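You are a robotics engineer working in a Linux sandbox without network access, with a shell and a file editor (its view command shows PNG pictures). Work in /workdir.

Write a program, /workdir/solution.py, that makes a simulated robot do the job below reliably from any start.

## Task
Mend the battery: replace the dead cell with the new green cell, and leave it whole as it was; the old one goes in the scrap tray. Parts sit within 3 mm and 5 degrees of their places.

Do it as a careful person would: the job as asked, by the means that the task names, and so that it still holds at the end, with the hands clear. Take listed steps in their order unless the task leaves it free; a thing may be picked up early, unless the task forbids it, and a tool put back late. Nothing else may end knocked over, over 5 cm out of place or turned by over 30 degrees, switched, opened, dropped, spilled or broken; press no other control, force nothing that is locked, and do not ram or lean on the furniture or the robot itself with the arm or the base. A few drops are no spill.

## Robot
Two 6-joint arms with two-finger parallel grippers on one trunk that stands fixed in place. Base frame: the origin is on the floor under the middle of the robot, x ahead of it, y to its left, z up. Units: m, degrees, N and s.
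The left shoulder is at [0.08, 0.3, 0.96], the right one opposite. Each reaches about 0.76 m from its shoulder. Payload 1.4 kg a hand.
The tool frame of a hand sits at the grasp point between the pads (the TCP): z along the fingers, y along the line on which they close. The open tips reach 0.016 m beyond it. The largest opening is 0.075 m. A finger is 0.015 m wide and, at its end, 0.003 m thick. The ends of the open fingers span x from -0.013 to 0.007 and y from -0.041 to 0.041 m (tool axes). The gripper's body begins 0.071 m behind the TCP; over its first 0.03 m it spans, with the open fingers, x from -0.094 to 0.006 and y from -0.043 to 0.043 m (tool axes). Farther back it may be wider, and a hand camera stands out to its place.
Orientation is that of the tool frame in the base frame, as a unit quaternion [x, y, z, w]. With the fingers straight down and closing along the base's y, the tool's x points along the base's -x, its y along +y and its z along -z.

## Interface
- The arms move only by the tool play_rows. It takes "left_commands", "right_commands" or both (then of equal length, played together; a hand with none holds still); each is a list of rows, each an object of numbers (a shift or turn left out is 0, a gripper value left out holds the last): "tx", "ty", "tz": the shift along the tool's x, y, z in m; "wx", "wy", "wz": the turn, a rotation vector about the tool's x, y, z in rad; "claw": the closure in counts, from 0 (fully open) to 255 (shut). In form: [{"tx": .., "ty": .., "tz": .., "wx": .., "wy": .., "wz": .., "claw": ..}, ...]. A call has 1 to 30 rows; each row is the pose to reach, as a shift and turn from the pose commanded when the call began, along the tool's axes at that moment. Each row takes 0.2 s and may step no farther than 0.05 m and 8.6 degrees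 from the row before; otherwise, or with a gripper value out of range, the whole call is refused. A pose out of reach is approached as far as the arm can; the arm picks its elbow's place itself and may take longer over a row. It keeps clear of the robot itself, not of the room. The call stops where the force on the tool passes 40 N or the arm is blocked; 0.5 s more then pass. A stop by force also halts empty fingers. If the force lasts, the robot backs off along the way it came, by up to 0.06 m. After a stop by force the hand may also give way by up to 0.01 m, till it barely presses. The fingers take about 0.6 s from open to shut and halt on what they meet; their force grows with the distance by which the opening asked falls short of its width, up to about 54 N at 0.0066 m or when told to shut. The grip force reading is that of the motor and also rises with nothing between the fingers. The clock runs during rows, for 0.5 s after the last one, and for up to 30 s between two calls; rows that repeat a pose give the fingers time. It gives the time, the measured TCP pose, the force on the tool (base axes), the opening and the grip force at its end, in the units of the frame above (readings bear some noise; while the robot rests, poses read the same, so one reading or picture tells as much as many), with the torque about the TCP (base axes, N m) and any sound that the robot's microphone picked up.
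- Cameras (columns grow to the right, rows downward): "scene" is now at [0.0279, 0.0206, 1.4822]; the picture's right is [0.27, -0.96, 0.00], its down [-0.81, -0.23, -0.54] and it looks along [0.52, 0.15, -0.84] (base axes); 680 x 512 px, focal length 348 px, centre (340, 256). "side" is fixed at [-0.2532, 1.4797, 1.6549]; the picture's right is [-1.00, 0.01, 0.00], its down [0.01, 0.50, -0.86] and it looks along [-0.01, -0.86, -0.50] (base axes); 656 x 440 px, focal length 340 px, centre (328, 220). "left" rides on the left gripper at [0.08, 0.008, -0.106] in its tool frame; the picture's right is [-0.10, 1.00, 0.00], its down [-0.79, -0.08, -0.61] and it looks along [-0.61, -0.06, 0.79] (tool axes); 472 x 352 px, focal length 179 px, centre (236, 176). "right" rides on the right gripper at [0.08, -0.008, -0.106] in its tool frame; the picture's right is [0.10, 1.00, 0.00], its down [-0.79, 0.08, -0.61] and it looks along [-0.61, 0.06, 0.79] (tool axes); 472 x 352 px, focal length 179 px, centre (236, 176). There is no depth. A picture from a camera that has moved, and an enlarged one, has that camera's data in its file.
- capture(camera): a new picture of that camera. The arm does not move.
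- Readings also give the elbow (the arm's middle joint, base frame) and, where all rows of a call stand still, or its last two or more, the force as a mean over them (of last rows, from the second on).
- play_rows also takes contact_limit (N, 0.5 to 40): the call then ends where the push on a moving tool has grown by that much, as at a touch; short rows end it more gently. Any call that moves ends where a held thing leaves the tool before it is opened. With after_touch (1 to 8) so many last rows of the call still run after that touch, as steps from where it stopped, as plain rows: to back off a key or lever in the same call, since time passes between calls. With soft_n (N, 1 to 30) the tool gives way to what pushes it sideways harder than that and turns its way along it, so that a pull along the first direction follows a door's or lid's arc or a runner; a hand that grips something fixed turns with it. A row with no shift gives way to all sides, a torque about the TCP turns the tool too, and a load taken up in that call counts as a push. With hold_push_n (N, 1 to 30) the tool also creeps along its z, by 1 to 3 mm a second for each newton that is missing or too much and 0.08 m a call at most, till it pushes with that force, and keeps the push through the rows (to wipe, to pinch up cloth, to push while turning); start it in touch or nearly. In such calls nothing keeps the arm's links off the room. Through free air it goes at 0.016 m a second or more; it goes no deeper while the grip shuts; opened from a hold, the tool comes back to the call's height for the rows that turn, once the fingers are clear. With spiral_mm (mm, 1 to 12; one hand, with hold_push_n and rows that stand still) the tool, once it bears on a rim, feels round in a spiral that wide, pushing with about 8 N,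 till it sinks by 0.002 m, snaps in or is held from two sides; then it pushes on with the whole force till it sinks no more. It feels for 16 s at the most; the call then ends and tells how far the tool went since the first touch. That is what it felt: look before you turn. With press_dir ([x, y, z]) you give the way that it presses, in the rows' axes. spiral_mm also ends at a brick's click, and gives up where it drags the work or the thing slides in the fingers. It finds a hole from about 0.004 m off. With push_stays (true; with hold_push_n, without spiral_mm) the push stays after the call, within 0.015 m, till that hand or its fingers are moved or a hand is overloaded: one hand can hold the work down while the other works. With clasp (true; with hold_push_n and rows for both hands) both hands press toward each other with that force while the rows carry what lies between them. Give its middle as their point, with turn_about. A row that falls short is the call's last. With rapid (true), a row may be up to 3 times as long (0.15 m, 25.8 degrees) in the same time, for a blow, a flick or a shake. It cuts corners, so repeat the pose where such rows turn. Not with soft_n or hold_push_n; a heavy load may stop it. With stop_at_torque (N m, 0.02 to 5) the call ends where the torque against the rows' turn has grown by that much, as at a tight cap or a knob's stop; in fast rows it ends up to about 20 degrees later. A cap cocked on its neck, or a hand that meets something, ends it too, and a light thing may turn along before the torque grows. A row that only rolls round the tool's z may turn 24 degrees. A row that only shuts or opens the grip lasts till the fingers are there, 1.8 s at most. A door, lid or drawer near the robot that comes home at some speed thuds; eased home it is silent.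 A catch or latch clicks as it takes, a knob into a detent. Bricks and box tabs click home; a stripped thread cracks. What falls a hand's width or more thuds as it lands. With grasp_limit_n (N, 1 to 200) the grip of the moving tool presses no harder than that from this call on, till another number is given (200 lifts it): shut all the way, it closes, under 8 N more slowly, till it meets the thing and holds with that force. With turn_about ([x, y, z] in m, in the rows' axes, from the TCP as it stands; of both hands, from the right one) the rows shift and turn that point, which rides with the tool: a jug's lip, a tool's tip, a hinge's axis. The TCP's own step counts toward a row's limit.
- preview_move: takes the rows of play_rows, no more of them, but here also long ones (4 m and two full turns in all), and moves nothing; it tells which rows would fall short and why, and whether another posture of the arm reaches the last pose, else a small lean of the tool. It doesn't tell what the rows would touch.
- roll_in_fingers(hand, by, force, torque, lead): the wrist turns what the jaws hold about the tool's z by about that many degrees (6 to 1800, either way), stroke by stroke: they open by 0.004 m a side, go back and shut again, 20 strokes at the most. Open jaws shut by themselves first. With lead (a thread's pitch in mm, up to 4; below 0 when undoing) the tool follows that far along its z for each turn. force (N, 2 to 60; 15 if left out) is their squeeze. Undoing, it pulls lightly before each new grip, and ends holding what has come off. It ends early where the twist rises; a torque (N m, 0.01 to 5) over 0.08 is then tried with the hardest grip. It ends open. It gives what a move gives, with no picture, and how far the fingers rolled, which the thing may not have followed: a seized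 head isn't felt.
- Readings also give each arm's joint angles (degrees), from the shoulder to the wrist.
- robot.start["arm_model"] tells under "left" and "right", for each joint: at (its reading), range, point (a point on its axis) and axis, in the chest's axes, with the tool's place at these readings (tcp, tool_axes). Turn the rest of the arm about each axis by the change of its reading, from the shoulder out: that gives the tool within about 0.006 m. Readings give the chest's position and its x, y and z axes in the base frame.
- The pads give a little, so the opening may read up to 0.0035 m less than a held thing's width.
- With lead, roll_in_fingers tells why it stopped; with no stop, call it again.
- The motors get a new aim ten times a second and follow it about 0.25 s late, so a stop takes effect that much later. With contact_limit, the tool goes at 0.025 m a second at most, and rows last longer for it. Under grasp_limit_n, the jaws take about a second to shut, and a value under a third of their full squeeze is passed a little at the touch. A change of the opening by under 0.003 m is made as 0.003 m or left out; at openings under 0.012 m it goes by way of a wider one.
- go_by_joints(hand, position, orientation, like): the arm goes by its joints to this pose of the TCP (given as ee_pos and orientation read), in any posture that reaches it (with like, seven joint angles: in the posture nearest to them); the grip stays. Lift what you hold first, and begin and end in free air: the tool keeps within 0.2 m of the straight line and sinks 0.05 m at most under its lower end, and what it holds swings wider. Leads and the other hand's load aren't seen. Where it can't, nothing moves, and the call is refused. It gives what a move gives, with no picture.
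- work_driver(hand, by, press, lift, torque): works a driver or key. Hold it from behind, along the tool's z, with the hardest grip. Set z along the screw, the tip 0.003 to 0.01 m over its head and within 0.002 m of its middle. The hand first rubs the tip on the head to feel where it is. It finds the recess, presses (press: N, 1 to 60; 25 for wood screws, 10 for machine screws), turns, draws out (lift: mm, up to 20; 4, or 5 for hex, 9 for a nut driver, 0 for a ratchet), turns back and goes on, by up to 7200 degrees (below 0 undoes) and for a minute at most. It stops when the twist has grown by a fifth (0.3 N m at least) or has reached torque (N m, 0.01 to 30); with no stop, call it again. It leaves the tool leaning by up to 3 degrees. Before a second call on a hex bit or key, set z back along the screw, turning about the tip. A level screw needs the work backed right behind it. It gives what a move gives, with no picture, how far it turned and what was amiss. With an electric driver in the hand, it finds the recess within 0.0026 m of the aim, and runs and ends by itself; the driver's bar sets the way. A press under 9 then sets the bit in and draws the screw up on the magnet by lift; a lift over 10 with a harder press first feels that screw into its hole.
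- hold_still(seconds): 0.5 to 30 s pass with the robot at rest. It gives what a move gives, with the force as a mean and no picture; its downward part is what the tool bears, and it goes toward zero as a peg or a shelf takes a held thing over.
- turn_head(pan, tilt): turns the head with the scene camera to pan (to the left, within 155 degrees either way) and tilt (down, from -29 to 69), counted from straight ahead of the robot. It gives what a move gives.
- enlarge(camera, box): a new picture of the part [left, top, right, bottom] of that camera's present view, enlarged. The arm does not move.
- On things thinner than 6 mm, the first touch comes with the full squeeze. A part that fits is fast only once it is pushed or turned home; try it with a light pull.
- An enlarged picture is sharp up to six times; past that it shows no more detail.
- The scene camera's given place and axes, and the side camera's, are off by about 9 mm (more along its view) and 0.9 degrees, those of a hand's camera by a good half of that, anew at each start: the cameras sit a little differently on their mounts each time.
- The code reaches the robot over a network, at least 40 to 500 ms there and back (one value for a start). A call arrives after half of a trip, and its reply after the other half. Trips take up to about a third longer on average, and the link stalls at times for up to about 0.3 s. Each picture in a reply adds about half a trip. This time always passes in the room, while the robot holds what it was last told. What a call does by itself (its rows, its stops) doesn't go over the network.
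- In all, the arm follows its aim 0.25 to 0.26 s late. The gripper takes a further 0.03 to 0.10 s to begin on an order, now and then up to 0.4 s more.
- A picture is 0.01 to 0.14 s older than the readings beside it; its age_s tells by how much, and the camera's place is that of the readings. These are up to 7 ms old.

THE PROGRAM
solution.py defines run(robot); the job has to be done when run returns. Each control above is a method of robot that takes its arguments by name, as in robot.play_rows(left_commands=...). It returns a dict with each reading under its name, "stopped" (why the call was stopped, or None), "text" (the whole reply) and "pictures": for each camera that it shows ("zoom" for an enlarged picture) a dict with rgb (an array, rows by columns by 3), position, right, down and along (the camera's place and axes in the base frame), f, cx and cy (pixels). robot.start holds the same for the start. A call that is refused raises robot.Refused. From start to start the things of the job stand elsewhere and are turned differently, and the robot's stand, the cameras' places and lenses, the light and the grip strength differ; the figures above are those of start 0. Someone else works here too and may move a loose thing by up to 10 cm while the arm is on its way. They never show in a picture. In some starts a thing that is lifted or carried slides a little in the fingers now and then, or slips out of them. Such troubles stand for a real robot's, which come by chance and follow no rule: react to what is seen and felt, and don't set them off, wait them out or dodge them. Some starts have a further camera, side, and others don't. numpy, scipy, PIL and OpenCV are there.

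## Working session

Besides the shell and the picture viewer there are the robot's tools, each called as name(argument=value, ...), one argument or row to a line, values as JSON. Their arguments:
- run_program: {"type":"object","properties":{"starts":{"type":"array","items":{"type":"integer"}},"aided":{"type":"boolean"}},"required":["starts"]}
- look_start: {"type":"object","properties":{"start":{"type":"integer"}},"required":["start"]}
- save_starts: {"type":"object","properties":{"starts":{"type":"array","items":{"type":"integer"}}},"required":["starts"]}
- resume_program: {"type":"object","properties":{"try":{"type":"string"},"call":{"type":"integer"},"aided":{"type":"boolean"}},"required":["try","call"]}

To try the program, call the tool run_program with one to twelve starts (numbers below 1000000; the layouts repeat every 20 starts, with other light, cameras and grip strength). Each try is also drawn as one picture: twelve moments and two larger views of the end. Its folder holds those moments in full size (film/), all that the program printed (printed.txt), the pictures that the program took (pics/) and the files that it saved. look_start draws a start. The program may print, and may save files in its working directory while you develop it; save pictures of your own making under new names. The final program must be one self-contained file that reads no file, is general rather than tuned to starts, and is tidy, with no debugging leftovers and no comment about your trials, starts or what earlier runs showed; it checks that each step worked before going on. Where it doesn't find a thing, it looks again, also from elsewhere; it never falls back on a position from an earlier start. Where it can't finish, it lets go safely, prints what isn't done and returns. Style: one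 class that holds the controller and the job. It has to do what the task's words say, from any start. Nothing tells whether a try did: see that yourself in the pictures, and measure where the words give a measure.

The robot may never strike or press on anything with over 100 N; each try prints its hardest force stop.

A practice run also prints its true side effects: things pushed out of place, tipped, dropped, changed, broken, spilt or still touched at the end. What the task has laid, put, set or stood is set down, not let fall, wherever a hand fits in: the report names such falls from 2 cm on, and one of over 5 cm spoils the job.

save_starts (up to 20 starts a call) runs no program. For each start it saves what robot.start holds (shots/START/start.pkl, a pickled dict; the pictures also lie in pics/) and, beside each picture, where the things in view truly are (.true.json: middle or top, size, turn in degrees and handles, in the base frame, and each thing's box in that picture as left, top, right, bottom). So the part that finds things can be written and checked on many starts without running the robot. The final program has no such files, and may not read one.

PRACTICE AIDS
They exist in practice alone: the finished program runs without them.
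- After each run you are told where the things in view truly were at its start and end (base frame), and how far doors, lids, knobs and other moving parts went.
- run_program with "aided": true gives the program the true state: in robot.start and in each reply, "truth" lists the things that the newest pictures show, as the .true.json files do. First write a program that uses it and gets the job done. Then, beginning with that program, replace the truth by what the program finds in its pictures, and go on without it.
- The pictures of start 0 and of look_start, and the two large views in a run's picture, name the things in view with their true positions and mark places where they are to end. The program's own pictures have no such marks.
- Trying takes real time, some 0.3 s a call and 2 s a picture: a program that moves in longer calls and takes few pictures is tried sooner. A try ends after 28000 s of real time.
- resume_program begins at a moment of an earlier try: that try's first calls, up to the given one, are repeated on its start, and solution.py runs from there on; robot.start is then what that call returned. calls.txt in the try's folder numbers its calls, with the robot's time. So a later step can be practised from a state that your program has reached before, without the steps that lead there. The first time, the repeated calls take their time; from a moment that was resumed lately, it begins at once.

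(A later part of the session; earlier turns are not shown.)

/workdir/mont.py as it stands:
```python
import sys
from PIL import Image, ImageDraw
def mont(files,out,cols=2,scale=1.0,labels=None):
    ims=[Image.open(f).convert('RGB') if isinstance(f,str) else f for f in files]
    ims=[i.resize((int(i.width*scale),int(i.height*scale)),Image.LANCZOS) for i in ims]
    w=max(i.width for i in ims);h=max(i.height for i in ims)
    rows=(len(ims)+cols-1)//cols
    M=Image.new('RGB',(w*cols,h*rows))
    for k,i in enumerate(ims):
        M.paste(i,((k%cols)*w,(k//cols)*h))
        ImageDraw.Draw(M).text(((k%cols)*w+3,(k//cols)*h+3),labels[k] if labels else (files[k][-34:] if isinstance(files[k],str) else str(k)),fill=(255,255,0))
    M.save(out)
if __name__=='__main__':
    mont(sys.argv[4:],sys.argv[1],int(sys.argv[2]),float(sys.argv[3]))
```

View /workdir/v/a.png

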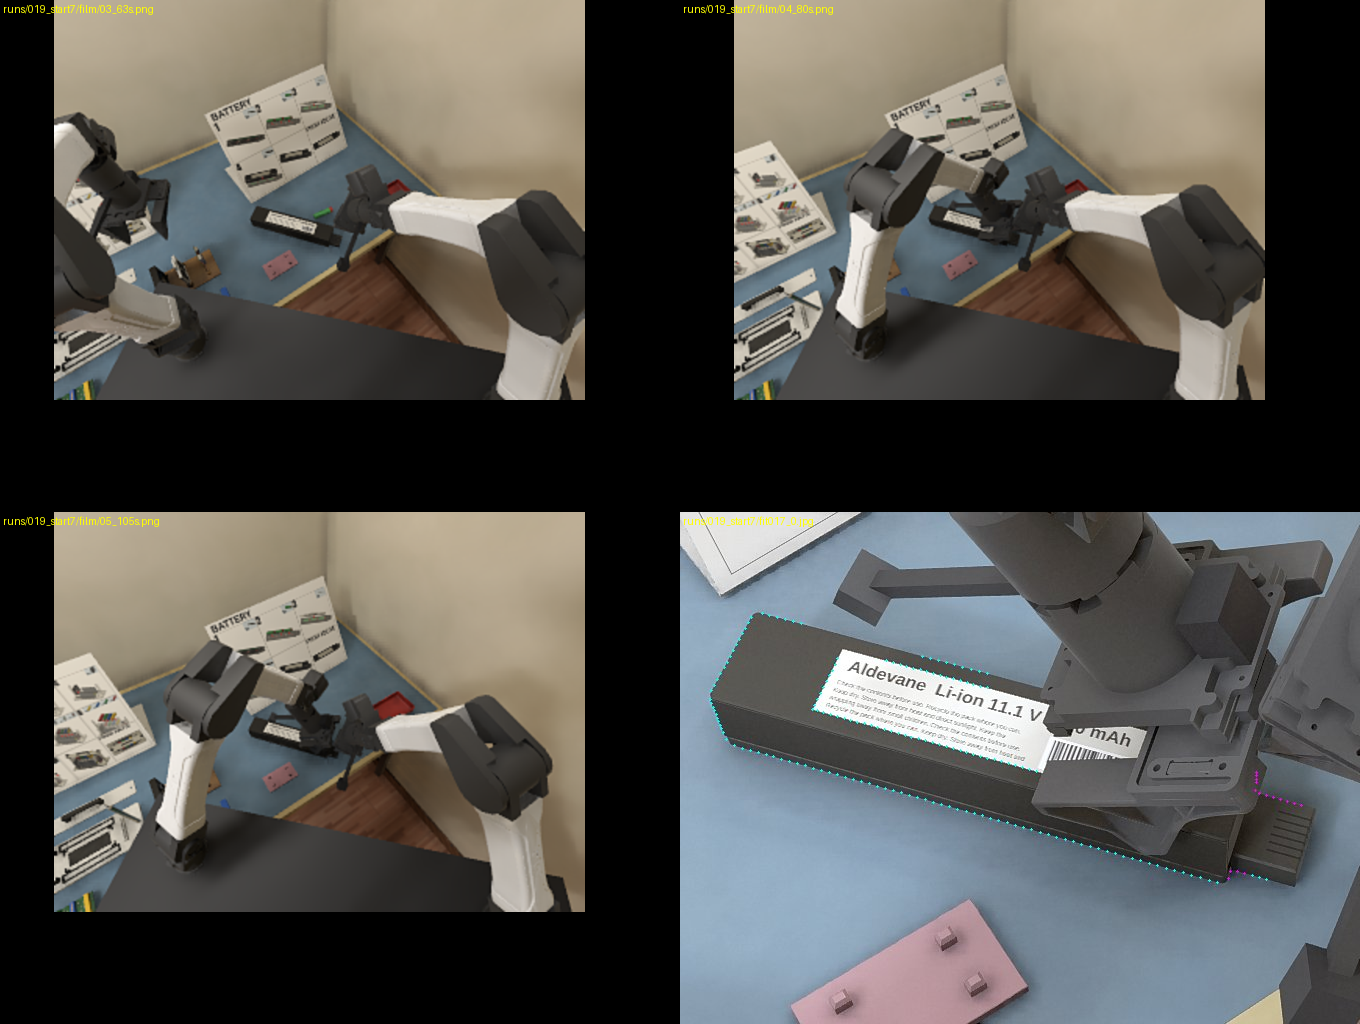

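```bash
cd /workdir && ls; for r in runs/00[5-9]* runs/01[0-7]*; do echo "== $r"; grep -n -i "pop\|PULL\|along" $r/solution.py | grep -v "def \|along =" | tail -8 | cut -c1-190; grep -i -h "pop" $r/printed.txt $r/log.txt 2>/dev/null | head -3 | cut -c1-200; done 2>/dev/null | tail -120
```

```text
col.py
dbg.py
dbg2.py
dev.py
dv.py
e1.py
e2.py
e3.py
e4.py
e5.py
e6.py
e7.py
ed.py
lib0.py
mk.sh
model.py
mont.py
pics
runs
shots
solution.py
src
src_old
start0
t1.py
t10.py
t11.py
t12.py
t2.py
t3.py
t4.py
t5.py
t6.py
t7.py
t8.py
t9.py
topmap.py
v
vis.py
x1.py
x2.py
x3.py
== runs/005_start3
5:    """tool pointing down, its -x along heading yaw (deg); lean>0 tips the fingers toward the heading"""
77:    d=np.asarray(X)-p['position']; z=d@p['along']
== runs/006_start3
5:    """tool pointing down, its -x along heading yaw (deg); lean>0 tips the fingers toward the heading"""
77:    d=np.asarray(X)-p['position']; z=d@p['along']
== runs/007_start3
5:    """tool pointing down, its -x along heading yaw (deg); lean>0 tips the fingers toward the heading"""
77:    d=np.asarray(X)-p['position']; z=d@p['along']
== runs/008_start3
5:    """tool pointing down, its -x along heading yaw (deg); lean>0 tips the fingers toward the heading"""
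77:    d=np.asarray(X)-p['position']; z=d@p['along']
lift: t=18.8 p=[0.4771, -0.0168, 0.7764] q=[0.485, 0.836, -0.126, 0.225] F=[-1.4, 0.0, -2.5] M=[-0.11, -0.08, -0.1] w=0.05 gf=53.1 j=[35.3, 51.0, 0.0, 80.7, 20.7, 78.2, -22.1] stop=None [('heard', 'po
   R: t=18.8 p=[0.5078, -0.0584, 0.7713] q=[-0.202, 0.921, 0.316, 0.104] F=[-0.5, -7.7, 18.1] M=[-0.06, 0.16, 0.06] w=0.0 gf=36.2 j=[17.6, 60.0, 0.0, 68.7, 33.5, 54.8, -1.5] stop=None [('heard', 'pop'
== runs/009_start3
5:    """tool pointing down, its -x along heading yaw (deg); lean>0 tips the fingers toward the heading"""
77:    d=np.asarray(X)-p['position']; z=d@p['along']
== runs/010_start3
5:    """tool pointing down, its -x along heading yaw (deg); lean>0 tips the fingers toward the heading"""
77:    d=np.asarray(X)-p['position']; z=d@p['along']
== runs/011_start3
5:    """tool pointing down, its -x along heading yaw (deg); lean>0 tips the fingers toward the heading"""
77:    d=np.asarray(X)-p['position']; z=d@p['along']
== runs/012_start3
6:    """tool pointing down, its -x along heading yaw (deg); lean>0 tips the fingers toward the heading"""
78:    d=np.asarray(X)-p['position']; z=d@p['along']
lift: t=73.1 p=[0.4366, 0.0459, 0.785] F=[-0.7, 1.2, 0.2] M=[-0.06, -0.05, -0.34] w=0.013  pop
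== runs/013_start3
6:    """tool pointing down, its -x along heading yaw (deg); lean>0 tips the fingers toward the heading"""
78:    d=np.asarray(X)-p['position']; z=d@p['along']
== runs/014_start14
6:    """tool pointing down, its -x along heading yaw (deg); lean>0 tips the fingers toward the heading"""
78:    d=np.asarray(X)-p['position']; z=d@p['along']
== runs/014_start3
6:    """tool pointing down, its -x along heading yaw (deg); lean>0 tips the fingers toward the heading"""
78:    d=np.asarray(X)-p['position']; z=d@p['along']
== runs/014_start6
6:    """tool pointing down, its -x along heading yaw (deg); lean>0 tips the fingers toward the heading"""
78:    d=np.asarray(X)-p['position']; z=d@p['along']
== runs/015_start3
260:    profile = sum(sample(edge.view.rgb, spots + k * along) for k in (-1.5, 0, 1.5)) / 3
439:        return np.array(picture["position"]), turn(turn_of(np.stack([picture[k] for k in ("right", "down", "along")], 1)))
551:                matrix, pull = stiffness.copy(), stiffness @ moved
559:                    pull += link.T @ ease @ rows.T @ (weight * error)
560:                change = -np.linalg.solve(matrix, pull)
606:        """Takes the tool to a pose along a straight line."""
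718:        s.hold(); s.rise(L,0.018,step=0.002); s.show('pulled',L); s.unhold(); s.rise(L,0.035,step=0.01)
723:        s.hold(); s.rise(L,0.014,step=0.002); s.show('pulled',L); s.unhold(); s.rise(L,0.03,step=0.01)
   !! 31.0 None pop
== runs/016_start3
261:    profile = sum(sample(edge.view.rgb, spots + k * along) for k in (-1.5, 0, 1.5)) / 3
440:        return np.array(picture["position"]), turn(turn_of(np.stack([picture[k] for k in ("right", "down", "along")], 1)))
553:                matrix, pull = stiffness.copy(), stiffness @ moved
561:                    pull += link.T @ ease @ rows.T @ (weight * error)
562:                change = -np.linalg.solve(matrix, pull)
608:        """Takes the tool to a pose along a straight line."""
722:        s.hold(); s.rise(L,0.018,step=0.002); s.show('pulled',L); s.unhold(); s.rise(L,0.035,step=0.01)
727:        s.hold(); s.rise(L,0.014,step=0.002); s.show('pulled',L); s.unhold(); s.rise(L,0.03,step=0.01)
   !! 32.2 None pop
   !! 55.9 None pop
== runs/017_start16
261:    profile = sum(sample(edge.view.rgb, spots + k * along) for k in (-1.5, 0, 1.5)) / 3
441:        return np.array(picture["position"]), turn(turn_of(np.stack([picture[k] for k in ("right", "down", "along")], 1)))
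554:                matrix, pull = stiffness.copy(), stiffness @ moved
562:                    pull += link.T @ ease @ rows.T @ (weight * error)
563:                change = -np.linalg.solve(matrix, pull)
612:        """Takes the tool to a pose along a straight line."""
738:        s.hold(); s.rise(L,0.018,step=0.002); s.show('pulled',L); s.unhold(); s.rise(L,0.035,step=0.01)
743:        s.hold(); s.rise(L,0.014,step=0.002); s.show('pulled',L); s.unhold(); s.rise(L,0.03,step=0.01)
   !! 35.6 None pop
   !! 69.4 None pop
== runs/017_start3
261:    profile = sum(sample(edge.view.rgb, spots + k * along) for k in (-1.5, 0, 1.5)) / 3
441:        return np.array(picture["position"]), turn(turn_of(np.stack([picture[k] for k in ("right", "down", "along")], 1)))
554:                matrix, pull = stiffness.copy(), stiffness @ moved
562:                    pull += link.T @ ease @ rows.T @ (weight * error)
563:                change = -np.linalg.solve(matrix, pull)
612:        """Takes the tool to a pose along a straight line."""
738:        s.hold(); s.rise(L,0.018,step=0.002); s.show('pulled',L); s.unhold(); s.rise(L,0.035,step=0.01)
743:        s.hold(); s.rise(L,0.014,step=0.002); s.show('pulled',L); s.unhold(); s.rise(L,0.03,step=0.01)
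   !! 31.5 None pop
   !! 56.7 None pop
```

```bash
cd /workdir && sed -n 700,760p runs/017_start3/solution.py | cut -c1-230; cat runs/008_start3/printed.txt | cut -c1-230 | head -40; cat runs/012_start3/printed.txt | cut -c1-200 | tail -22
```

```text
        G=poise(0,lean); s.put(thing,arm.tool,np.array([0,0,pinch])-np.array(spot)@G,G.T,HELD)
    def press_pose(s):
        R=s.shell.R@poise(90,20,27); return s.shell.p+s.shell.R@[0.139,0,0.016]-R[:,2]*0.016+0.002*UP,R
    def hold(s):
        r=s.arms['right']; p,R=s.press_pose(); s.settle(r,p+0.006*UP,R,0.002)
        s.play(r,[{}]*6,hold_push_n=22,push_stays=True,press_dir=(-UP@r.R).tolist()); s.show('hold',r); print(' tip',mm((r.tool.p+r.tool.R[:,2]*0.016-s.shell.p)@s.shell.R))
    def unhold(s):
        s.rise(s.arms['right'],0.03,step=0.01)
    def carry(s,arm,thing,p,R,**o):
        T=R@thing.axes.T; return s.move(arm,p-T@thing.at,T,**o)
    def setdown(s,arm,thing,p,yaw,opening):
        z=TABLE_Z-points_of(thing.solids)[:,2].min()
        s.carry(arm,thing,np.r_[p[:2],thing.p[2]],about_z(yaw)); s.carry(arm,thing,np.r_[p[:2],z+0.01],about_z(yaw)); s.carry(arm,thing,np.r_[p[:2],z-0.002],about_z(yaw),step=0.004)
        s.show('set',arm); at,y=thing.p,yaw_of(thing.R); s.grip(arm,opening); s.lay(thing,at,y); thing.known=True; s.rise(arm,0.06); s.look([thing],('left','scene'),0.008); print(' laid',mm(thing.p-at),yaw_of(thing.R)-y)
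    def collect(s,L,T,n):
        rng=np.random.default_rng(n); k=0; B=T[0]; half=points_of(B.solids)[:,0].max()*0.8
        for _ in range(300):
            h=yaw_of(B.R)+rng.choice([0,90,-90,45,-45,180])+rng.uniform(-15,15); R=poise(h,rng.uniform(-10,20)); X=B.p+B.R[:,0]*rng.uniform(-half,half)
            p=X+about_z(h)[:,0]*rng.uniform(0.0,0.05); p[2]=rng.uniform(0.815,0.84)
            q,e=s.angles_for(L,p,R)
            if e>1e-4 or (np.degrees(q)[2]<15) or abs(np.degrees(q[5]))>110 or np.abs(q-L.joints.angles).max()>2.8 or np.linalg.norm(p[:2]-[0.72,0.32])<0.25: continue
            s.move(L,p,R); s.look(T,('left','scene') if k%4==0 else ('left',),0.006); v=s.shoot('left',X+np.array([[0.04,0.04,0],[-0.04,-0.04,0]])); s.fit([v],T,[0.003,0.002]); k+=1
            if k==n: break
        if n==12:
            for a in (-0.09,0,0.1): s.fit([s.shoot('scene',[B.p+B.R[:,0]*a])],T,[0.002])
        print({k:(t['size'],t['centre'],t['foot_top_z']) for k,t in s.truth.items() if 'cell' in k or 'strip' in k})
    def go(s):
        L,Rr=s.arms['left'],s.arms['right']
        s.move(L,[0.22,0.44,0.97],poise(20)); s.move(Rr,[0.24,-0.18,0.96],poise(10))
        v=s.shoot('scene',np.array([[0.2,0.45,0.74],[0.7,0.4,0.74],[0.65,-0.2,0.74],[0.3,0,0.74]]))
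        for thing,yaws in ((s.shell,range(0,360,8)),(s.tray,range(0,180,10)),(s.new_cell,range(0,360,15))):
            c=match_on_bench(v,s.parts_of(thing),s.scene(),np.array([0.45,0.15]),0.33,yaws); s.lay(thing,c[0][1],c[0][2]); thing.known=True
        s.fit([v],[s.shell,s.cover,s.new_cell,s.tray],[0.012,0.006,0.003]); s.look([s.shell,s.cover])
        yaw=yaw_of(s.shell.R); ax,lat=s.shell.R[:,0],s.shell.R[:,1]; print(s.shell.p,yaw)
        s.move(L,s.shell.p-0.02*ax+0.12*UP,poise(yaw,10)); s.align_eye(L,s.shell); s.look([s.shell,s.cover],('left',))
        p,R=s.press_pose(); s.move(Rr,p+0.07*UP,R,claw=claw_for(0.04)); s.align_eye(Rr,s.shell); s.look([s.shell,s.cover],('right',)); s.grip(Rr,0)
        print('dq',np.degrees(L.joints.errors).round(1),np.degrees(Rr.joints.errors).round(1))
        s.take(L,s.cover,[0.088,0,0.021],30,0.004,0.075,[s.shell,s.cover])
        s.hold(); s.rise(L,0.018,step=0.002); s.show('pulled',L); s.unhold(); s.rise(L,0.035,step=0.01)
        s.put(s.shell,None,s.shell.at,s.shell.axes,(3,3,0.2,0.1,0.1,2))
        s.look([s.cover,s.shell,s.strip]+s.cells,('left','scene'),0.008); print('cover in hand',mm(s.cover.at),rv(s.cover.axes@poise(0,30)))
        s.setdown(L,s.cover,s.shell.p+0.09*lat-0.15*ax,yaw,0.075)
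        s.take(L,s.strip,[0.012,0,0.008],15,0.011,0.032,[s.shell,s.strip]+s.cells)
        s.hold(); s.rise(L,0.014,step=0.002); s.show('pulled',L); s.unhold(); s.rise(L,0.03,step=0.01)
        s.put(s.shell,None,s.shell.at,s.shell.axes,(3,3,0.2,0.1,0.1,2))
        s.cells[1].solids=cell_shape(BROWN)
        s.look([s.strip,s.shell]+s.cells,('left','scene'),0.008); print('strip in hand',mm(s.strip.at),rv(s.strip.axes@poise(0,15)))
        s.setdown(L,s.strip,s.shell.p+0.17*lat-0.12*ax,yaw,0.032)
        D=s.cells[1]
        s.move(Rr,[0.3,-0.18,0.92],poise(10))
        s.collect(L,[s.shell]+s.cells,12); s.collect(L,[s.strip],6); s.collect(L,[s.cover],5); s.collect(L,[s.new_cell],4)
        s.take(L,D,[0,0,0],20,0.0115,0.032,[s.shell]+s.cells)
        s.rise(L,0.016,step=0.003); s.show('cell up',L); s.look([s.shell]+s.cells,('left','scene'),0.006); print('cell in hand',mm(D.at),rv(D.axes@poise(0,20)))
        # back in
        for part,seat,h in ((D,CELL_SEATS[1],0.016),):
            for i in range(4):
                s.carry(L,part,s.shell.p+s.shell.R@seat+h*UP,s.shell.R); print(' predicted',*s.rel(part,seat+h*UP))
                s.look([s.shell]+s.cells,('left','scene')); print(' seen',*s.rel(part,seat+h*UP))
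            for z in (0.012,0.008,0.004,0,-0.004):
                s.carry(L,part,s.shell.p+s.shell.R@seat+z*UP,s.shell.R,step=0.002); s.show('down',L); print(' predicted',*s.rel(part,seat))
            s.look([s.shell]+s.cells,('left','scene')); print(' seen',*s.rel(part,seat))
above: t=12.7 p=[0.4566, 0.0201, 0.8498] q=[0.473, 0.843, -0.126, 0.225] F=[0.3, 0.3, 0.3] M=[-0.02, 0.01, 0.03] w=0.075 gf=0.0 j=[32.9, 36.1, 0.0, 89.0, 27.5, 77.5, -22.6] stop=None []
down: t=15.4 p=[0.477, -0.0169, 0.772] q=[0.479, 0.839, -0.13, 0.223] F=[-1.9, 1.2, 0.7] M=[0.01, -0.01, -0.01] w=0.075 gf=0.0 j=[35.2, 51.6, 0.0, 80.6, 20.3, 78.0, -21.4] stop=None []
grip: t=17.3 p=[0.4766, -0.0164, 0.7715] q=[0.486, 0.836, -0.126, 0.223] F=[-1.3, -0.1, 4.1] M=[0.18, -0.28, -0.12] w=0.0503 gf=54.2 j=[35.3, 51.5, 0.0, 80.8, 20.2, 78.2, -22.2] stop=None []
lift: t=18.8 p=[0.4771, -0.0168, 0.7764] q=[0.485, 0.836, -0.126, 0.225] F=[-1.4, 0.0, -2.5] M=[-0.11, -0.08, -0.1] w=0.05 gf=53.1 j=[35.3, 51.0, 0.0, 80.7, 20.7, 78.2, -22.1] stop=None [('heard', 'pop')]
   R: t=18.8 p=[0.5078, -0.0584, 0.7713] q=[-0.202, 0.921, 0.316, 0.104] F=[-0.5, -7.7, 18.1] M=[-0.06, 0.16, 0.06] w=0.0 gf=36.2 j=[17.6, 60.0, 0.0, 68.7, 33.5, 54.8, -1.5] stop=None [('heard', 'pop')]
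battery shell [0.442, 0.048, 0.755] yaw -59.0 tilt 0 [0.74, 0.771] black battery cover [0.435, 0.06, 0.769] yaw -59.0 tilt 0 [0.751, 0.787]
lift: t=20.4 p=[0.4778, -0.0187, 0.7864] q=[0.481, 0.837, -0.128, 0.226] F=[2.2, -1.7, -2.2] M=[-0.07, -0.01, -0.02] w=0.05 gf=52.5 j=[35.3, 50.2, 0.0, 79.8, 22.0, 78.2, -21.5] stop=None []
   R: t=20.4 p=[0.5076, -0.0581, 0.7711] q=[-0.202, 0.92, 0.318, 0.105] F=[1.4, -8.0, 20.1] M=[-0.05, 0.16, 0.04] w=0.0 gf=36.8 j=[17.6, 60.0, 0.0, 69.0, 33.1, 54.6, -1.4] stop=None []
battery shell [0.442, 0.048, 0.755] yaw -59.0 tilt 0 [0.74, 0.771] black battery cover [0.435, 0.058, 0.778] yaw -58.0 tilt 1 [0.76, 0.797]
lift: t=22.0 p=[0.4783, -0.018, 0.7931] q=[0.481, 0.837, -0.128, 0.226] F=[0.8, 0.3, -1.3] M=[-0.1, -0.08, 0.02] w=0.0498 gf=52.6 j=[35.3, 49.5, 0.0, 79.4, 23.3, 78.2, -21.5] stop=None []
   R: t=22.0 p=[0.5075, -0.0576, 0.771] q=[-0.202, 0.92, 0.319, 0.105] F=[1.2, -7.2, 19.9] M=[-0.02, 0.13, 0.04] w=0.0 gf=36.3 j=[17.6, 60.0, 0.0, 69.1, 33.0, 54.6, -1.4] stop=None []
battery shell [0.442, 0.048, 0.755] yaw -59.0 tilt 0 [0.74, 0.771] black battery cover [0.435, 0.058, 0.786] yaw -58.0 tilt 1 [0.767, 0.804]
lift: t=23.6 p=[0.4782, -0.0184, 0.8014] q=[0.48, 0.838, -0.128, 0.226] F=[0.9, 0.2, -1.0] M=[-0.06, -0.08, -0.02] w=0.0498 gf=52.6 j=[35.3, 48.7, 0.0, 78.8, 24.7, 78.2, -21.4] stop=None []
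   R: t=23.6 p=[0.5075, -0.0574, 0.771] q=[-0.202, 0.92, 0.319, 0.105] F=[0.1, -6.5, 19.6] M=[-0.08, 0.19, 0.04] w=0.0 gf=36.0 j=[17.6, 60.0, 0.0, 69.1, 33.0, 54.5, -1.3] stop=None []
battery shell [0.442, 0.048, 0.755] yaw -59.0 tilt 0 [0.74, 0.771] black battery cover [0.435, 0.058, 0.794] yaw -58.0 tilt 1 [0.775, 0.812]
lift: t=25.3 p=[0.4785, -0.0179, 0.8091] q=[0.48, 0.838, -0.128, 0.225] F=[0.8, 0.4, -1.6] M=[-0.06, -0.08, 0.03] w=0.0498 gf=52.4 j=[35.2, 48.1, 0.0, 78.1, 26.1, 78.2, -21.4] stop=None []
   R: t=25.3 p=[0.5075, -0.0573, 0.771] q=[-0.202, 0.92, 0.319, 0.105] F=[1.4, -6.3, 19.7] M=[-0.01, 0.18, 0.03] w=0.0 gf=36.5 j=[17.6, 60.0, 0.0, 69.1, 32.9, 54.5, -1.3] stop=None []
battery shell [0.442, 0.048, 0.755] yaw -59.0 tilt 0 [0.74, 0.771] black battery cover [0.435, 0.058, 0.801] yaw -58.0 tilt 1 [0.783, 0.82]
lift: t=26.9 p=[0.4792, -0.0177, 0.8172] q=[0.48, 0.838, -0.128, 0.225] F=[-0.1, 0.4, -3.2] M=[-0.07, -0.03, 0.03] w=0.0498 gf=52.5 j=[35.2, 47.4, 0.0, 77.2, 27.5, 78.2, -21.5] stop=None []
   R: t=26.9 p=[0.5075, -0.0571, 0.771] q=[-0.202, 0.92, 0.32, 0.105] F=[0.6, -7.0, 18.6] M=[-0.03, 0.16, 0.05] w=0.0 gf=36.8 j=[17.6, 60.0, 0.0, 69.1, 32.9, 54.5, -1.3] stop=None []
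battery shell [0.442, 0.048, 0.755] yaw -59.0 tilt 0 [0.74, 0.771] black battery cover [0.436, 0.058, 0.809] yaw -58.0 tilt 1 [0.791, 0.828]
R above: t=60.9 p=[0.504, -0.052, 0.7872] F=[-3.2, -0.6, 0.6] M=[-0.05, 0.02, 0.0] w=0.0  
R push: t=64.3 p=[0.5019, -0.0502, 0.7677] F=[4.1, -6.8, 25.0] M=[-0.06, 0.18, 0.05] w=0.0  
above: t=67.3 p=[0.4373, 0.0469, 0.8008] F=[-1.2, 1.0, 1.0] M=[0.0, 0.04, 0.01] w=0.0309  
down: t=69.0 p=[0.4384, 0.0462, 0.7836] F=[-1.6, 0.4, -0.3] M=[0.04, 0.03, -0.01] w=0.0309  
grip: t=70.4 p=[0.4366, 0.0459, 0.7831] F=[-2.6, 2.0, 2.4] M=[-0.12, -0.09, -0.4] w=0.0132  
lift: t=71.8 p=[0.4364, 0.0459, 0.7834] F=[-2.0, 1.5, 0.5] M=[-0.12, -0.15, -0.36] w=0.0132  
lift: t=73.1 p=[0.4366, 0.0459, 0.785] F=[-0.7, 1.2, 0.2] M=[-0.06, -0.05, -0.34] w=0.013  pop
battery shell [0.442, 0.051, 0.755] yaw -59.0 tilt 0 [0.74, 0.771] white clamp strip [0.431, 0.061, 0.775] yaw -59.0 tilt 0 [0.768, 0.781]
```

```bash
cd /workdir && cat runs/019_start16/log.txt | cut -c1-170 | sed -n 20,150p
```

```text
[21 23.4]   fit8 r12 scrap tray:0.12(10/87,5/35)
[21 23.4] find new cell
[23 23.4]   fit9 r12 new cell:0.86(74/81,23/29)
[25 23.4] == step done True
[25 23.4]    state [('battery', [453.3, 173.5, 740.0], -64.4), ('new cell', [362.4, -24.9, 749.0], -12.0), ('scrap tray', [563.9, -121.6, 740.0], -77.2)]
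[25 23.4] plan new cell left lean 0  -> [414.  -14.  749.2] -15 tilt 0 True 11.6s
[25 23.4] clasp new cell
[26 43.4]        play left 2 [] p [221.2 438.6 970.3] F [-0.1, 1.4, 0.4] w 0.0322
[27 48.6]        play left 21 [] p [362.8 -24.1 878.4] F [-1.5, 0.8, -0.8] w 0.0322
[28 50.2]        play left 3 [] p [362.  -25.3 822. ] F [1.4, -0.6, 0.9] w 0.0322
[30 50.2]   fit10 r4 new cell:0.82(61/68,15/21)
[31 52.7]        play left 2 [] p [360.3 -25.7 782.7] F [0.7, 0.1, 0.2] w 0.0322
[33 52.7]   fit11 r4 new cell:0.74(48/59,14/23)
[34 55.5]        play left 3 [] p [361.  -26.4 761.4] F [-0.4, 1.1, 3.2] w 0.0322
[35 56.9]        play left 2 [] p [360.3 -28.6 761.3] F [-1.5, 0.9, 1.9] w 0.0171
[36 59.5]        play left 8 [] p [359.1 -27.3 778.5] F [2.2, -1.0, -1.7] w 0.0171
[38 59.5]   fit12 r4 new cell:0.63(24/39,11/26)
[38 59.5]      in hand new cell [ 2.3  0.3 -0.8] [-0.   -1.91 -0.42]
[38 59.5] set_down new cell
[39 62.5]        play left 3 [] p [360.2 -27.3 843.6] F [-1.2, 1.4, -1.6] w 0.0171
[40 64.2]        play left 3 [] p [426.  -23.5 843.3] F [-2.9, 1.6, -1.2] w 0.0171
[41 65.7]        play left 3 [] p [403.1  -3.1 780. ] F [0.4, -1.2, -0.8] w 0.0171
[42 67.4]        play left 4 [] p [418.9 -14.9 772.9] F [1.8, -1.5, -0.7] w 0.0171
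[43 69.1]        play left 4 [] p [417.4 -14.6 760.8] F [3.7, -3.0, 7.2] w 0.0171
[44 70.7]        play left 2 [] p [417.6 -11.2 761. ] F [3.1, -1.0, 6.5] w 0.0318
[45 72.9]        play left 6 [] p [417.9 -13.2 812.6] F [-3.0, 2.2, -0.1] w 0.0322
[47 72.9]   fit13 r4 new cell:0.87(76/82,23/29)
[47 72.9] == step done True
[47 72.9]    state [('battery', [450.3, 172.3, 740.0], -64.4), ('new cell', [413.4, -14.8, 749.0], -14.8), ('scrap tray', [561.2, -122.7, 740.0], -77.2)]
[47 72.9] bring_battery
[47 72.9] pull_off cover
[48 78.5]        play left 1 [] p [421.6 -15.  835.7] F [-1.7, 2.1, -0.8] w 0.0322
[49 83.8]        play left 22 [] p [216.2 439.8 979.3] F [-1.1, -0.9, -0.8] w 0.0322
[50 85.5]        play right 2 [] p [ 239.8 -179.8  960.2] F [1.7, 0.1, 0.9] w 0.0399
[51 89.5]        play right 15 [] p [510.3  39.1 844. ] F [-4.0, -2.5, 0.1] w 0.0399
[52 89.5]   fit14 r12 battery:0.83(70/86,16/17)
[54 89.5]   fit15 r4 battery:0.93(332/355,70/75)
[55 93.1]        play right 2 [] p [500.6  27.5 843. ] F [-2.2, -2.2, -0.4] w 0.0
[55 93.1] clasp cover
[56 94.6]        play left 2 [] p [215.9 441.8 979.2] F [-0.5, 0.7, 0.7] w 0.0749
[57 99.5]        play left 20 [] p [487.6  98.2 833. ] F [-2.0, 1.1, -0.7] w 0.0749
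[59 99.5]   fit16 r4 battery:0.91(304/319,55/64)
[60 102.2]        play left 2 [] p [487.1  97.6 795.8] F [-0.3, 0.5, 0.9] w 0.0749
[62 102.2]   fit17 r4 battery:0.90(312/333,53/61)
[63 105.1]        play left 3 [] p [488.3  97.9 773.3] F [-0.2, 0.2, 0.7] w 0.0749
[64 106.6]        play left 2 [] p [488.2  98.6 772.9] F [-0.4, 0.4, 2.7] w 0.0493
[65 108.1]        play right 3 [] p [507.7  41.3 777. ] F [2.3, 1.1, -0.5] w 0.0
[66 110.6]        play right 8 ['hold_push_n', 'press_dir', 'push_stays'] p [506.6  42.8 769.9] F [-0.7, -10.5, 21.3] w 0.0
[67 110.6]    !! None pop
[67 113.1]        play left 8 [] p [489.3 100.8 782.6] F [0.8, 0.5, -2.1] w 0.0493
[68 115.0]        play right 5 [] p [504.9  46.  782.2] F [1.0, -0.4, -1.1] w 0.0
[69 116.1]        play right 1 [] p [505.1  45.8 790.8] F [-0.2, 0.5, -1.0] w 0.0
[70 120.2]        play right 16 [] p [ 241.7 -180.   960.9] F [0.7, 1.1, 0.4] w 0.0
[71 121.7]        play left 3 [] p [487.9 100.3 813.4] F [-0.4, -0.5, -1.5] w 0.0493
[73 121.7]   fit18 r4 cover:0.84(225/266,52/62) battery:0.24(93/195,5/72)
[73 121.7]   fit19 r12 cover:0.86(236/265,52/62) battery:0.77(153/194,54/74)
[73 121.7]      in hand cover [ 0.4  0.1 -0.5] [ 0.02 -0.5   0.3 ]
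[73 121.7]      off seat cover [[5.4, 0.3, 38.7], [5.3, -4.2, 41.3]]
[73 121.7] plan cover left lean 29  -> [494. 386. 740.] -75 tilt 0 True 1.1s
[73 121.7] set_down cover
[74 125.6]        play left 1 [] p [488.8 100.  825.1] F [0.1, -0.1, -1.4] w 0.0493
[75 129.2]        play left 13 [] p [516.1 300.9 826.7] F [-3.7, -1.5, -1.8] w 0.0493
[76 130.5]        play left 2 [] p [516.9 301.4 785.9] F [0.9, 0.4, -0.3] w 0.0493
[77 132.0]        play left 3 [] p [517.  302.1 772.2] F [-1.5, 0.0, -0.8] w 0.0493
[78 133.5]        play left 3 [] p [515.9 300.4 763.5] F [-2.4, -0.3, 5.1] w 0.0493
[79 135.0]        play left 2 [] p [515.8 300.7 761.2] F [-0.1, 0.5, 1.5] w 0.0749
[80 137.1]        play left 6 [] p [516.6 300.2 813.3] F [0.6, -0.4, -0.4] w 0.0749
[82 137.1]   fit20 r4 cover:0.93(273/289,55/60)
[82 137.1] == step done True
[82 137.1]    state [('battery', [449.0, 184.9, 740.0], -63.3), ('cover', [494.6, 383.7, 740.0], -74.8), ('new cell', [413.7, -11.1, 748.4], -14.4), ('scrap tray', [561.2
[82 137.1] bring_battery
[82 137.1] pull_off clamp strip
[83 141.7]        play left 3 [] p [516.9 299.8 877. ] F [-0.7, 0.8, -2.2] w 0.0749
[84 146.3]        play left 18 [] p [220.1 440.  971.7] F [0.5, 0.9, -0.1] w 0.0749
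[85 147.8]        play right 2 [] p [ 241.3 -180.7  960.7] F [1.1, 1.1, -0.1] w 0.0399
[86 151.7]        play right 15 [] p [511.3  51.8 842.5] F [-3.7, -1.8, 0.9] w 0.0399
[88 151.7]   fit21 r4 battery:0.76(455/559,86/125)
[89 154.6]        play right 2 [] p [512.7  50.8 842.7] F [0.7, 0.7, -0.4] w 0.0
[89 154.6] clasp clamp strip
[90 156.3]        play left 2 [] p [219.3 439.5 971.6] F [1.5, -0.3, 0.3] w 0.0325
[91 160.5]        play left 16 [] p [450.5 174.2 893.4] F [-2.4, 1.2, -0.2] w 0.0325
[92 161.8]        play left 2 [] p [449.5 172.3 845.6] F [0.8, -0.6, 0.0] w 0.0325
[94 161.8]   fit22 r4 battery:0.82(496/575,91/121)
[95 164.5]        play left 2 [] p [450.2 172.7 807.2] F [0.6, 0.0, 0.2] w 0.0325
[97 164.5]   fit23 r4 battery:0.81(491/589,95/123)
[98 167.4]        play left 3 [] p [448.1 172.4 784.1] F [-0.5, -0.3, 0.1] w 0.0325
[99 168.5]        play left 1 [] p [450.2 172.3 784.8] F [-1.7, 0.3, -0.4] w 0.0325
[100 170.0]        play left 2 [] p [451.4 172.3 784.9] F [-1.3, -0.3, 0.2] w 0.0129
[101 171.4]        play right 3 [] p [508.6  51.9 779.3] F [-1.9, -1.1, 1.1] w 0.0
[102 174.0]        play right 8 ['hold_push_n', 'press_dir', 'push_stays'] p [507.2  55.7 770.2] F [-1.4, -9.5, 20.0] w 0.0
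[103 174.0]    !! None pop
[103 176.5]        play left 8 [] p [450.3 173.6 797.4] F [-0.5, -0.3, -0.8] w 0.0129
[104 178.4]        play right 5 [] p [505.5  55.7 782.4] F [1.6, 0.7, -1.2] w 0.0
[105 179.5]        play right 1 [] p [505.8  55.3 806.4] F [-0.1, -0.3, -0.7] w 0.0
[106 183.6]        play right 16 [] p [ 240.5 -177.8  961. ] F [1.1, 0.8, 0.6] w 0.0
[107 185.3]        play left 4 [] p [450.5 173.3 827.5] F [0.8, 0.1, -1.6] w 0.0129
[109 185.3]   fit24 r4 clamp strip:0.88(123/145,11/11) battery:0.13(241/490,3/165)
[109 185.3]   fit25 r12 clamp strip:0.88(127/148,11/11) battery:0.77(385/484,112/155)
[109 185.3]      in hand clamp strip [1.9 1.  1. ] [ 3.   -0.19 -0.4 ]
[109 185.3]      off seat clamp strip [[3.6, -0.1, 42.0], [3.6, -3.5, 41.9]]
[109 185.3] plan clamp strip left lean 18  -> [398. 130. 740.] -60 tilt 0 True 0.6s
[109 185.3] set_down clamp strip
[110 189.4]        play left 4 [] p [405.9 117.5 783. ] F [-0.1, 0.3, 1.1] w 0.0129
[111 190.9]        play left 3 [] p [405.4 117.8 767.1] F [-0.3, 0.5, 1.1] w 0.0129
[112 192.4]        play left 3 [] p [405.8 118.5 758.8] F [-1.9, 1.8, 10.2] w 0.0129
[113 193.9]        play left 2 [] p [399.7 115.8 759.9] F [-3.8, 0.0, 13.1] w 0.0311
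[114 196.0]        play left 6 [] p [403.3 117.4 808.1] F [0.6, 0.0, -1.6] w 0.0318
[116 196.0]   fit26 r4 clamp strip:0.92(178/193,13/13)
[116 196.0] == step done True
[116 196.0]    state [('battery', [448.3, 192.0, 740.1], -62.5), ('cover', [494.0, 383.9, 740.0], -74.7), ('clamp strip', [398.4, 128.9, 740.0], -59.9), ('new cell', [413
[117 199.3]        play left 5 [] p [403.6 118.  920.2] F [-0.8, 0.1, -0.7] w 0.0318
[118 203.4]        play left 16 [] p [223.2 440.5 970.2] F [-1.1, -0.7, -1.6] w 0.0318
[119 203.4]   fit27 r4 battery:0.81(341/403,110/151)
[119 203.4] sort_cells
[119 203.4] plan dead cell left lean 35  -> [ 561.  -117.8  759.7] -62 tilt 12 True 0.9s
[119 203.4] clasp dead cell
[120 206.3]        play left 2 [] p [223.3 440.6 970.2] F [-1.0, -1.1, -1.1] w 0.0318
[121 210.7]        play left 17 [] p [440.6 197.4 956.3] F [-2.0, 0.2, -0.4] w 0.0318
[122 212.7]        play left 6 [] p [440.2 194.  827.9] F [-0.2, 0.1, 0.7] w 0.0318
[124 212.7]   fit28 r4 battery:0.93(564/597,166/185)
[125 215.4]        play left 2 [] p [441.2 195.3 788.8] F [-0.3, 0.3, 0.1] w 0.0318
[127 215.4]   fit29 r4 battery:0.89(501/560,131/145)
[128 218.2]        play left 3 [] p [441.1 195.6 766.9] F [-0.8, -0.2, 3.2] w 0.0318
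[129 219.7]        play left 2 [] p [441.3 194.6 767.1] F [0.0, 0.3, 1.4] w 0.0168
[130 222.2]        play left 8 [] p [440.5 195.8 786.2] F [0.1, -0.4, -0.5] w 0.0168
[132 222.2]   fit30 r4 dead cell:0.74(50/65,28/33)
[132 222.2]      in hand dead cell [0.7 0.3 0.9] [ 0.   -0.07 -0.14]
[133 224.5]        play left 1 [] p [439.2 195.9 809.6] F [0.0, -0.2, -1.5] w 0.0168
[134 228.2]        play left 14 [] p [ 561.4 -111.4  814.3] F [-4.2, 2.0, -0.3] w 0.0168
[136 228.2]   fit31 r4 dead cell:0.57(19/33,9/12) scrap tray:0.78(111/138,66/69)
[136 228.2]      in hand dead cell [1.  0.3 1.1] [ 0.01  0.29 -0.21]
```

```bash
cd /workdir && python3 -c "
from mont import mont
r='runs/019_start7/'
mont([r+'fit034_0.jpg',r+'fit034_1.jpg',r+'fit036_0.jpg',r+'fit036_1.jpg',r+'fit045_0.jpg',r+'fit045_1.jpg'],'v/a.png',2,1.0)"
```

```text
(no output)
```

View /workdir/v/a.png

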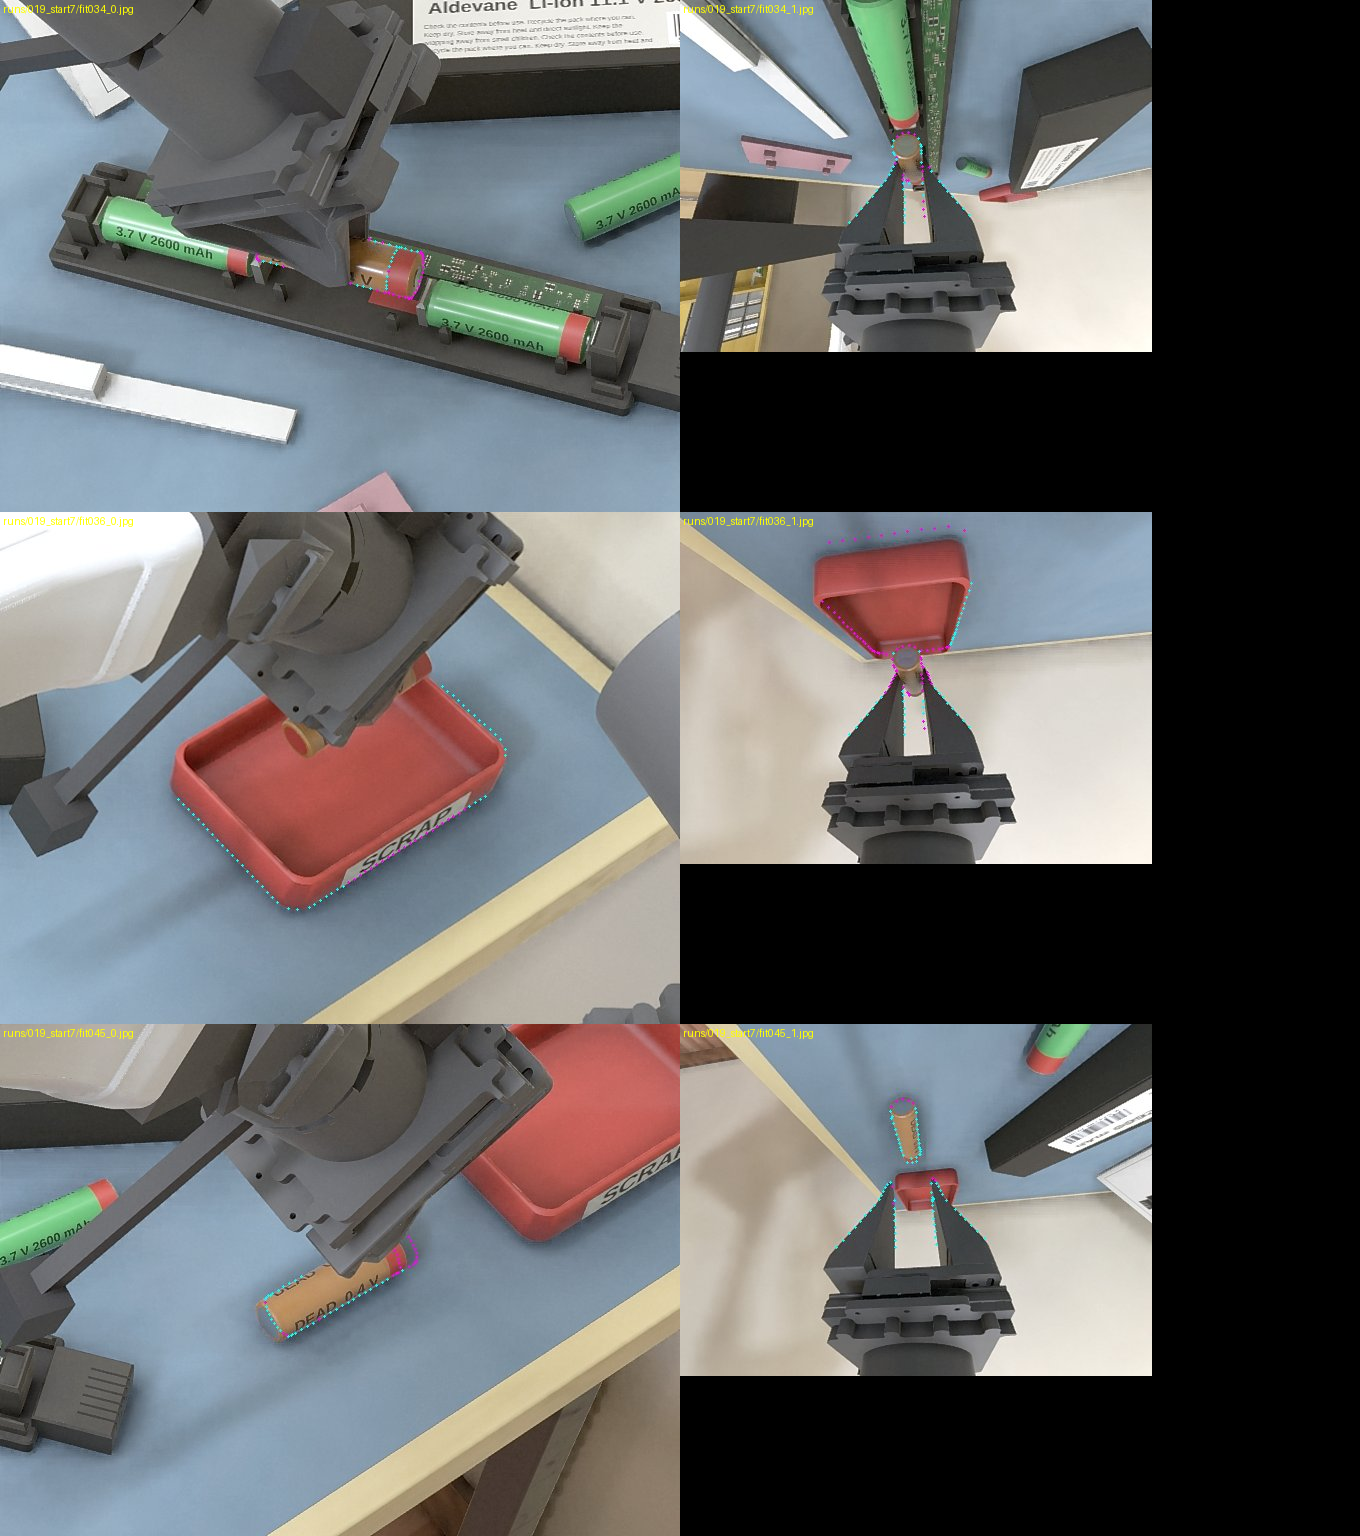

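```bash
cd /workdir && cat runs/019_start16/log.txt | cut -c1-150 | sed -n 151,330p | grep -v "play " | head -90
```

```text
[136 228.2] set_down dead cell
[143 237.1]   fit32 r4 dead cell:0.71(76/98,18/29)
[143 237.1] == step done True
[143 237.1]    state [('battery', [448.0, 191.7, 740.1], -62.5), ('cover', [493.5, 383.5, 739.9], -74.7), ('clamp strip', [398.2, 128.6, 740.0], -59.9
[143 237.1] put_in new cell
[143 237.1] plan new cell left lean 20  -> [444.  189.6 757.3] -62 tilt 0 True 0.6s
[143 237.1] clasp new cell
[147 244.3]   fit33 r4 new cell:0.87(63/67,16/20)
[151 247.9]   fit34 r4 new cell:0.74(43/48,6/10)
[156 254.7]   fit35 r4 new cell:0.81(25/28,8/11)
[156 254.7]      in hand new cell [ 0.8 -0.  -0.8] [ 0.   -0.75 -0.05]
[160 261.4]   fit36 r4 new cell:0.83(39/45,29/34) battery:0.91(413/442,118/134)
[160 261.4]      in hand new cell [ 2.1 -0.  -1.7] [ 0.01 -0.5  -0.21]
[160 261.4]      off seat new cell [[0.4, 0.5, 43.9], [0.4, 1.0, 43.3]]
[160 261.4] seat new cell
[163 264.5]   fit37 r4 new cell:0.76(48/61,22/31) battery:0.92(401/431,120/134)
[163 264.5]      in hand new cell [ 2.   0.  -1.5] [ 0.01 -0.28 -0.21]
[163 264.5]      off seat new cell [[1.3, -0.1, 18.9], [1.3, 0.0, 18.6]]
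[166 267.1]   fit38 r4 new cell:0.68(43/61,19/31) battery:0.92(403/426,119/134)
[166 267.1]      in hand new cell [ 1.9  0.  -1.4] [ 0.01 -0.18 -0.18]
[166 267.1]      off seat new cell [[-0.0, 0.4, 15.0], [-0.0, 0.1, 15.2]]
[173 275.5]   fit39 r4 new cell:0.86(45/50,25/27) battery:0.91(389/417,109/123)
[173 275.5]      in hand new cell [ 2.2  0.  -1.9] [ 0.01 -0.2  -0.2 ]
[173 275.5]      off seat new cell [[-0.1, -0.1, -0.3], [-0.1, 0.1, -0.6]]
[177 280.5]   fit40 r4 new cell:0.85(87/100,40/49) battery:0.89(521/569,152/180)
[177 280.5]      off seat new cell [[-0.2, -0.9, 0.5], [-0.2, -0.9, 0.4]]
[177 280.5] == step done True
[177 280.5]    state [('battery', [451.4, 194.0, 740.1], -63.0), ('cover', [493.4, 383.6, 739.9], -74.7), ('clamp strip', [398.1, 128.7, 740.0], -59.9
[177 280.5] put_in clamp strip
[177 280.5] plan clamp strip left lean 20  -> [447.4 192.  766.6] -63 tilt 0 True 0.4s
[177 280.5] clasp clamp strip
[181 285.6]   fit41 r4 clamp strip:0.88(177/192,10/11)
[185 289.4]   fit42 r4 clamp strip:0.93(176/188,13/13)
[190 296.2]   fit43 r4 clamp strip:0.95(131/132,10/10)
[190 296.2]      in hand clamp strip [ 0.4  0.1 -0.5] [ 0.39 -0.03 -0.14]
[193 299.4]   fit44 r4 clamp strip:0.93(134/140,11/11) battery:0.91(448/485,136/154)
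[193 299.4]      in hand clamp strip [-0.1  0.3 -0.1] [ 0.78  0.14 -0.15]
[193 299.4]      off seat clamp strip [[0.0, -1.5, 44.1], [0.0, 1.0, 43.2]]
[193 299.4] seat clamp strip
[196 302.7]   fit45 r4 clamp strip:0.89(129/147,11/11) battery:0.84(335/396,106/126)
[196 302.7]      in hand clamp strip [-0.7  0.5  0. ] [ 1.2  -0.08 -0.14]
[196 302.7]      off seat clamp strip [[1.1, -0.4, 8.1], [1.1, -0.8, 8.3]]
[199 305.3]   fit46 r4 clamp strip:0.89(123/130,10/11) battery:0.88(342/378,92/110)
[199 305.3]      in hand clamp strip [-0.9  0.7  0.3] [ 1.87  0.63 -0.16]
[199 305.3]      off seat clamp strip [[0.3, 0.5, 7.3], [0.3, -1.2, 4.9]]
[202 307.8]   fit47 r4 clamp strip:0.82(94/123,11/11) battery:0.90(308/338,104/117)
[202 307.8]      in hand clamp strip [-1.1  0.7 -0. ] [ 1.79  0.17 -0.14]
[202 307.8]      off seat clamp strip [[0.1, 0.5, 7.6], [0.1, -0.1, 9.1]]
[206 313.8]    !! None snap
[210 319.9]   fit48 r4 clamp strip:0.85(152/166,10/12) battery:0.89(532/578,101/118)
[210 319.9]      off seat clamp strip [[-0.1, -0.8, 0.7], [-0.2, -0.5, 1.6]]
[210 319.9] == step done True
[210 319.9]    state [('battery', [452.2, 194.0, 740.1], -63.1), ('cover', [493.4, 383.6, 739.9], -74.7), ('dead cell', [562.0, -117.7, 753.4], -62.1)
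[210 319.9] put_in cover
[210 319.9] plan cover left lean 20  -> [452.2 194.1 748.1] -63 tilt 0 True 0.3s
[210 319.9] clasp cover
[214 326.2]   fit49 r4 cover:0.90(297/320,59/68)
[217 328.8]   fit50 r4 cover:0.86(274/318,63/71)
[222 335.9]   fit51 r4 cover:0.87(234/270,60/67)
[222 335.9]      in hand cover [ 1.1  0.  -0. ] [-0.2   0.01  0.08]
[227 343.0]   fit52 r4 cover:0.90(208/223,54/63) battery:0.76(186/254,73/82)
[227 343.0]      in hand cover [ 1.5  0.  -0.1] [-0.14 -0.07  0.1 ]
[227 343.0]      off seat cover [[-0.6, -0.1, 42.5], [-0.6, -0.5, 43.1]]
[227 343.0] seat cover
[230 346.3]   fit53 r4 cover:0.88(192/210,46/54) battery:0.81(64/85,13/13)
[230 346.3]      in hand cover [ 1.6  0.  -0.1] [-0.13 -0.06  0.1 ]
[230 346.3]      off seat cover [[0.9, 0.5, 9.6], [0.9, 0.7, 9.7]]
[234 351.7]    !! None snap
[238 357.9]   fit54 r4 cover:0.88(226/255,54/61) battery:0.87(293/340,66/73)
[238 357.9]      off seat cover [[-0.0, -0.6, 0.0], [-0.0, -0.1, 0.1]]
[238 357.9] == step done True
[238 357.9]    state [('battery', [452.3, 194.0, 740.1], -62.9), ('dead cell', [561.8, -117.5, 753.6], -62.0), ('scrap tray', [562.6, -117.7, 739.9], 
[238 357.9] plan battery left lean 20  -> [453.3 173.5 740. ] -64 tilt 0 True 0.3s
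[238 357.9] clasp battery
[242 362.0]   fit55 r4 battery:0.89(299/341,66/70)
[245 364.7]   fit56 r4 battery:0.87(287/323,62/72)
[250 371.9]   fit57 r4 battery:0.77(224/301,59/69)
[250 371.9]      in hand battery [ 0.3 -0.  -0. ] [-0.59 -0.11 -0.19]
[250 371.9] set_down battery
[259 383.3]   fit58 r4 battery:0.87(295/344,66/72)
[259 383.3] == step done True
[259 383.3]    state [('battery', [453.9, 173.2, 740.0], -64.3), ('dead cell', [561.7, -117.5, 753.6], -62.1), ('scrap tray', [562.5, -117.6, 739.9], 
[262 390.3]   fit59 r4 battery:0.97(265/269,57/58) cover:0.97(182/183,44/45)
[262 390.3]      off seat cover [[-0.0, -0.2, -0.1], [-0.0, 0.0, 0.1]]
[263 390.3]   fit60 r4 scrap tray:0.77(85/105,54/54) dead cell:0.66(41/60,16/24)
[263 390.3] == step done True
[263 390.3]    state [('battery', [453.9, 173.2, 740.0], -64.3), ('dead cell', [561.7, -117.5, 753.6], -62.3), ('scrap tray', [560.8, -117.5, 739.9], 
```

```bash
cd /workdir && python3 -c "
from mont import mont
r='runs/019_start16/'
mont([r+'fit038_0.jpg',r+'fit038_1.jpg',r+'fit033_0.jpg',r+'fit033_1.jpg'],'v/a.png',2,1.0)"
```

```text
(no output)
```

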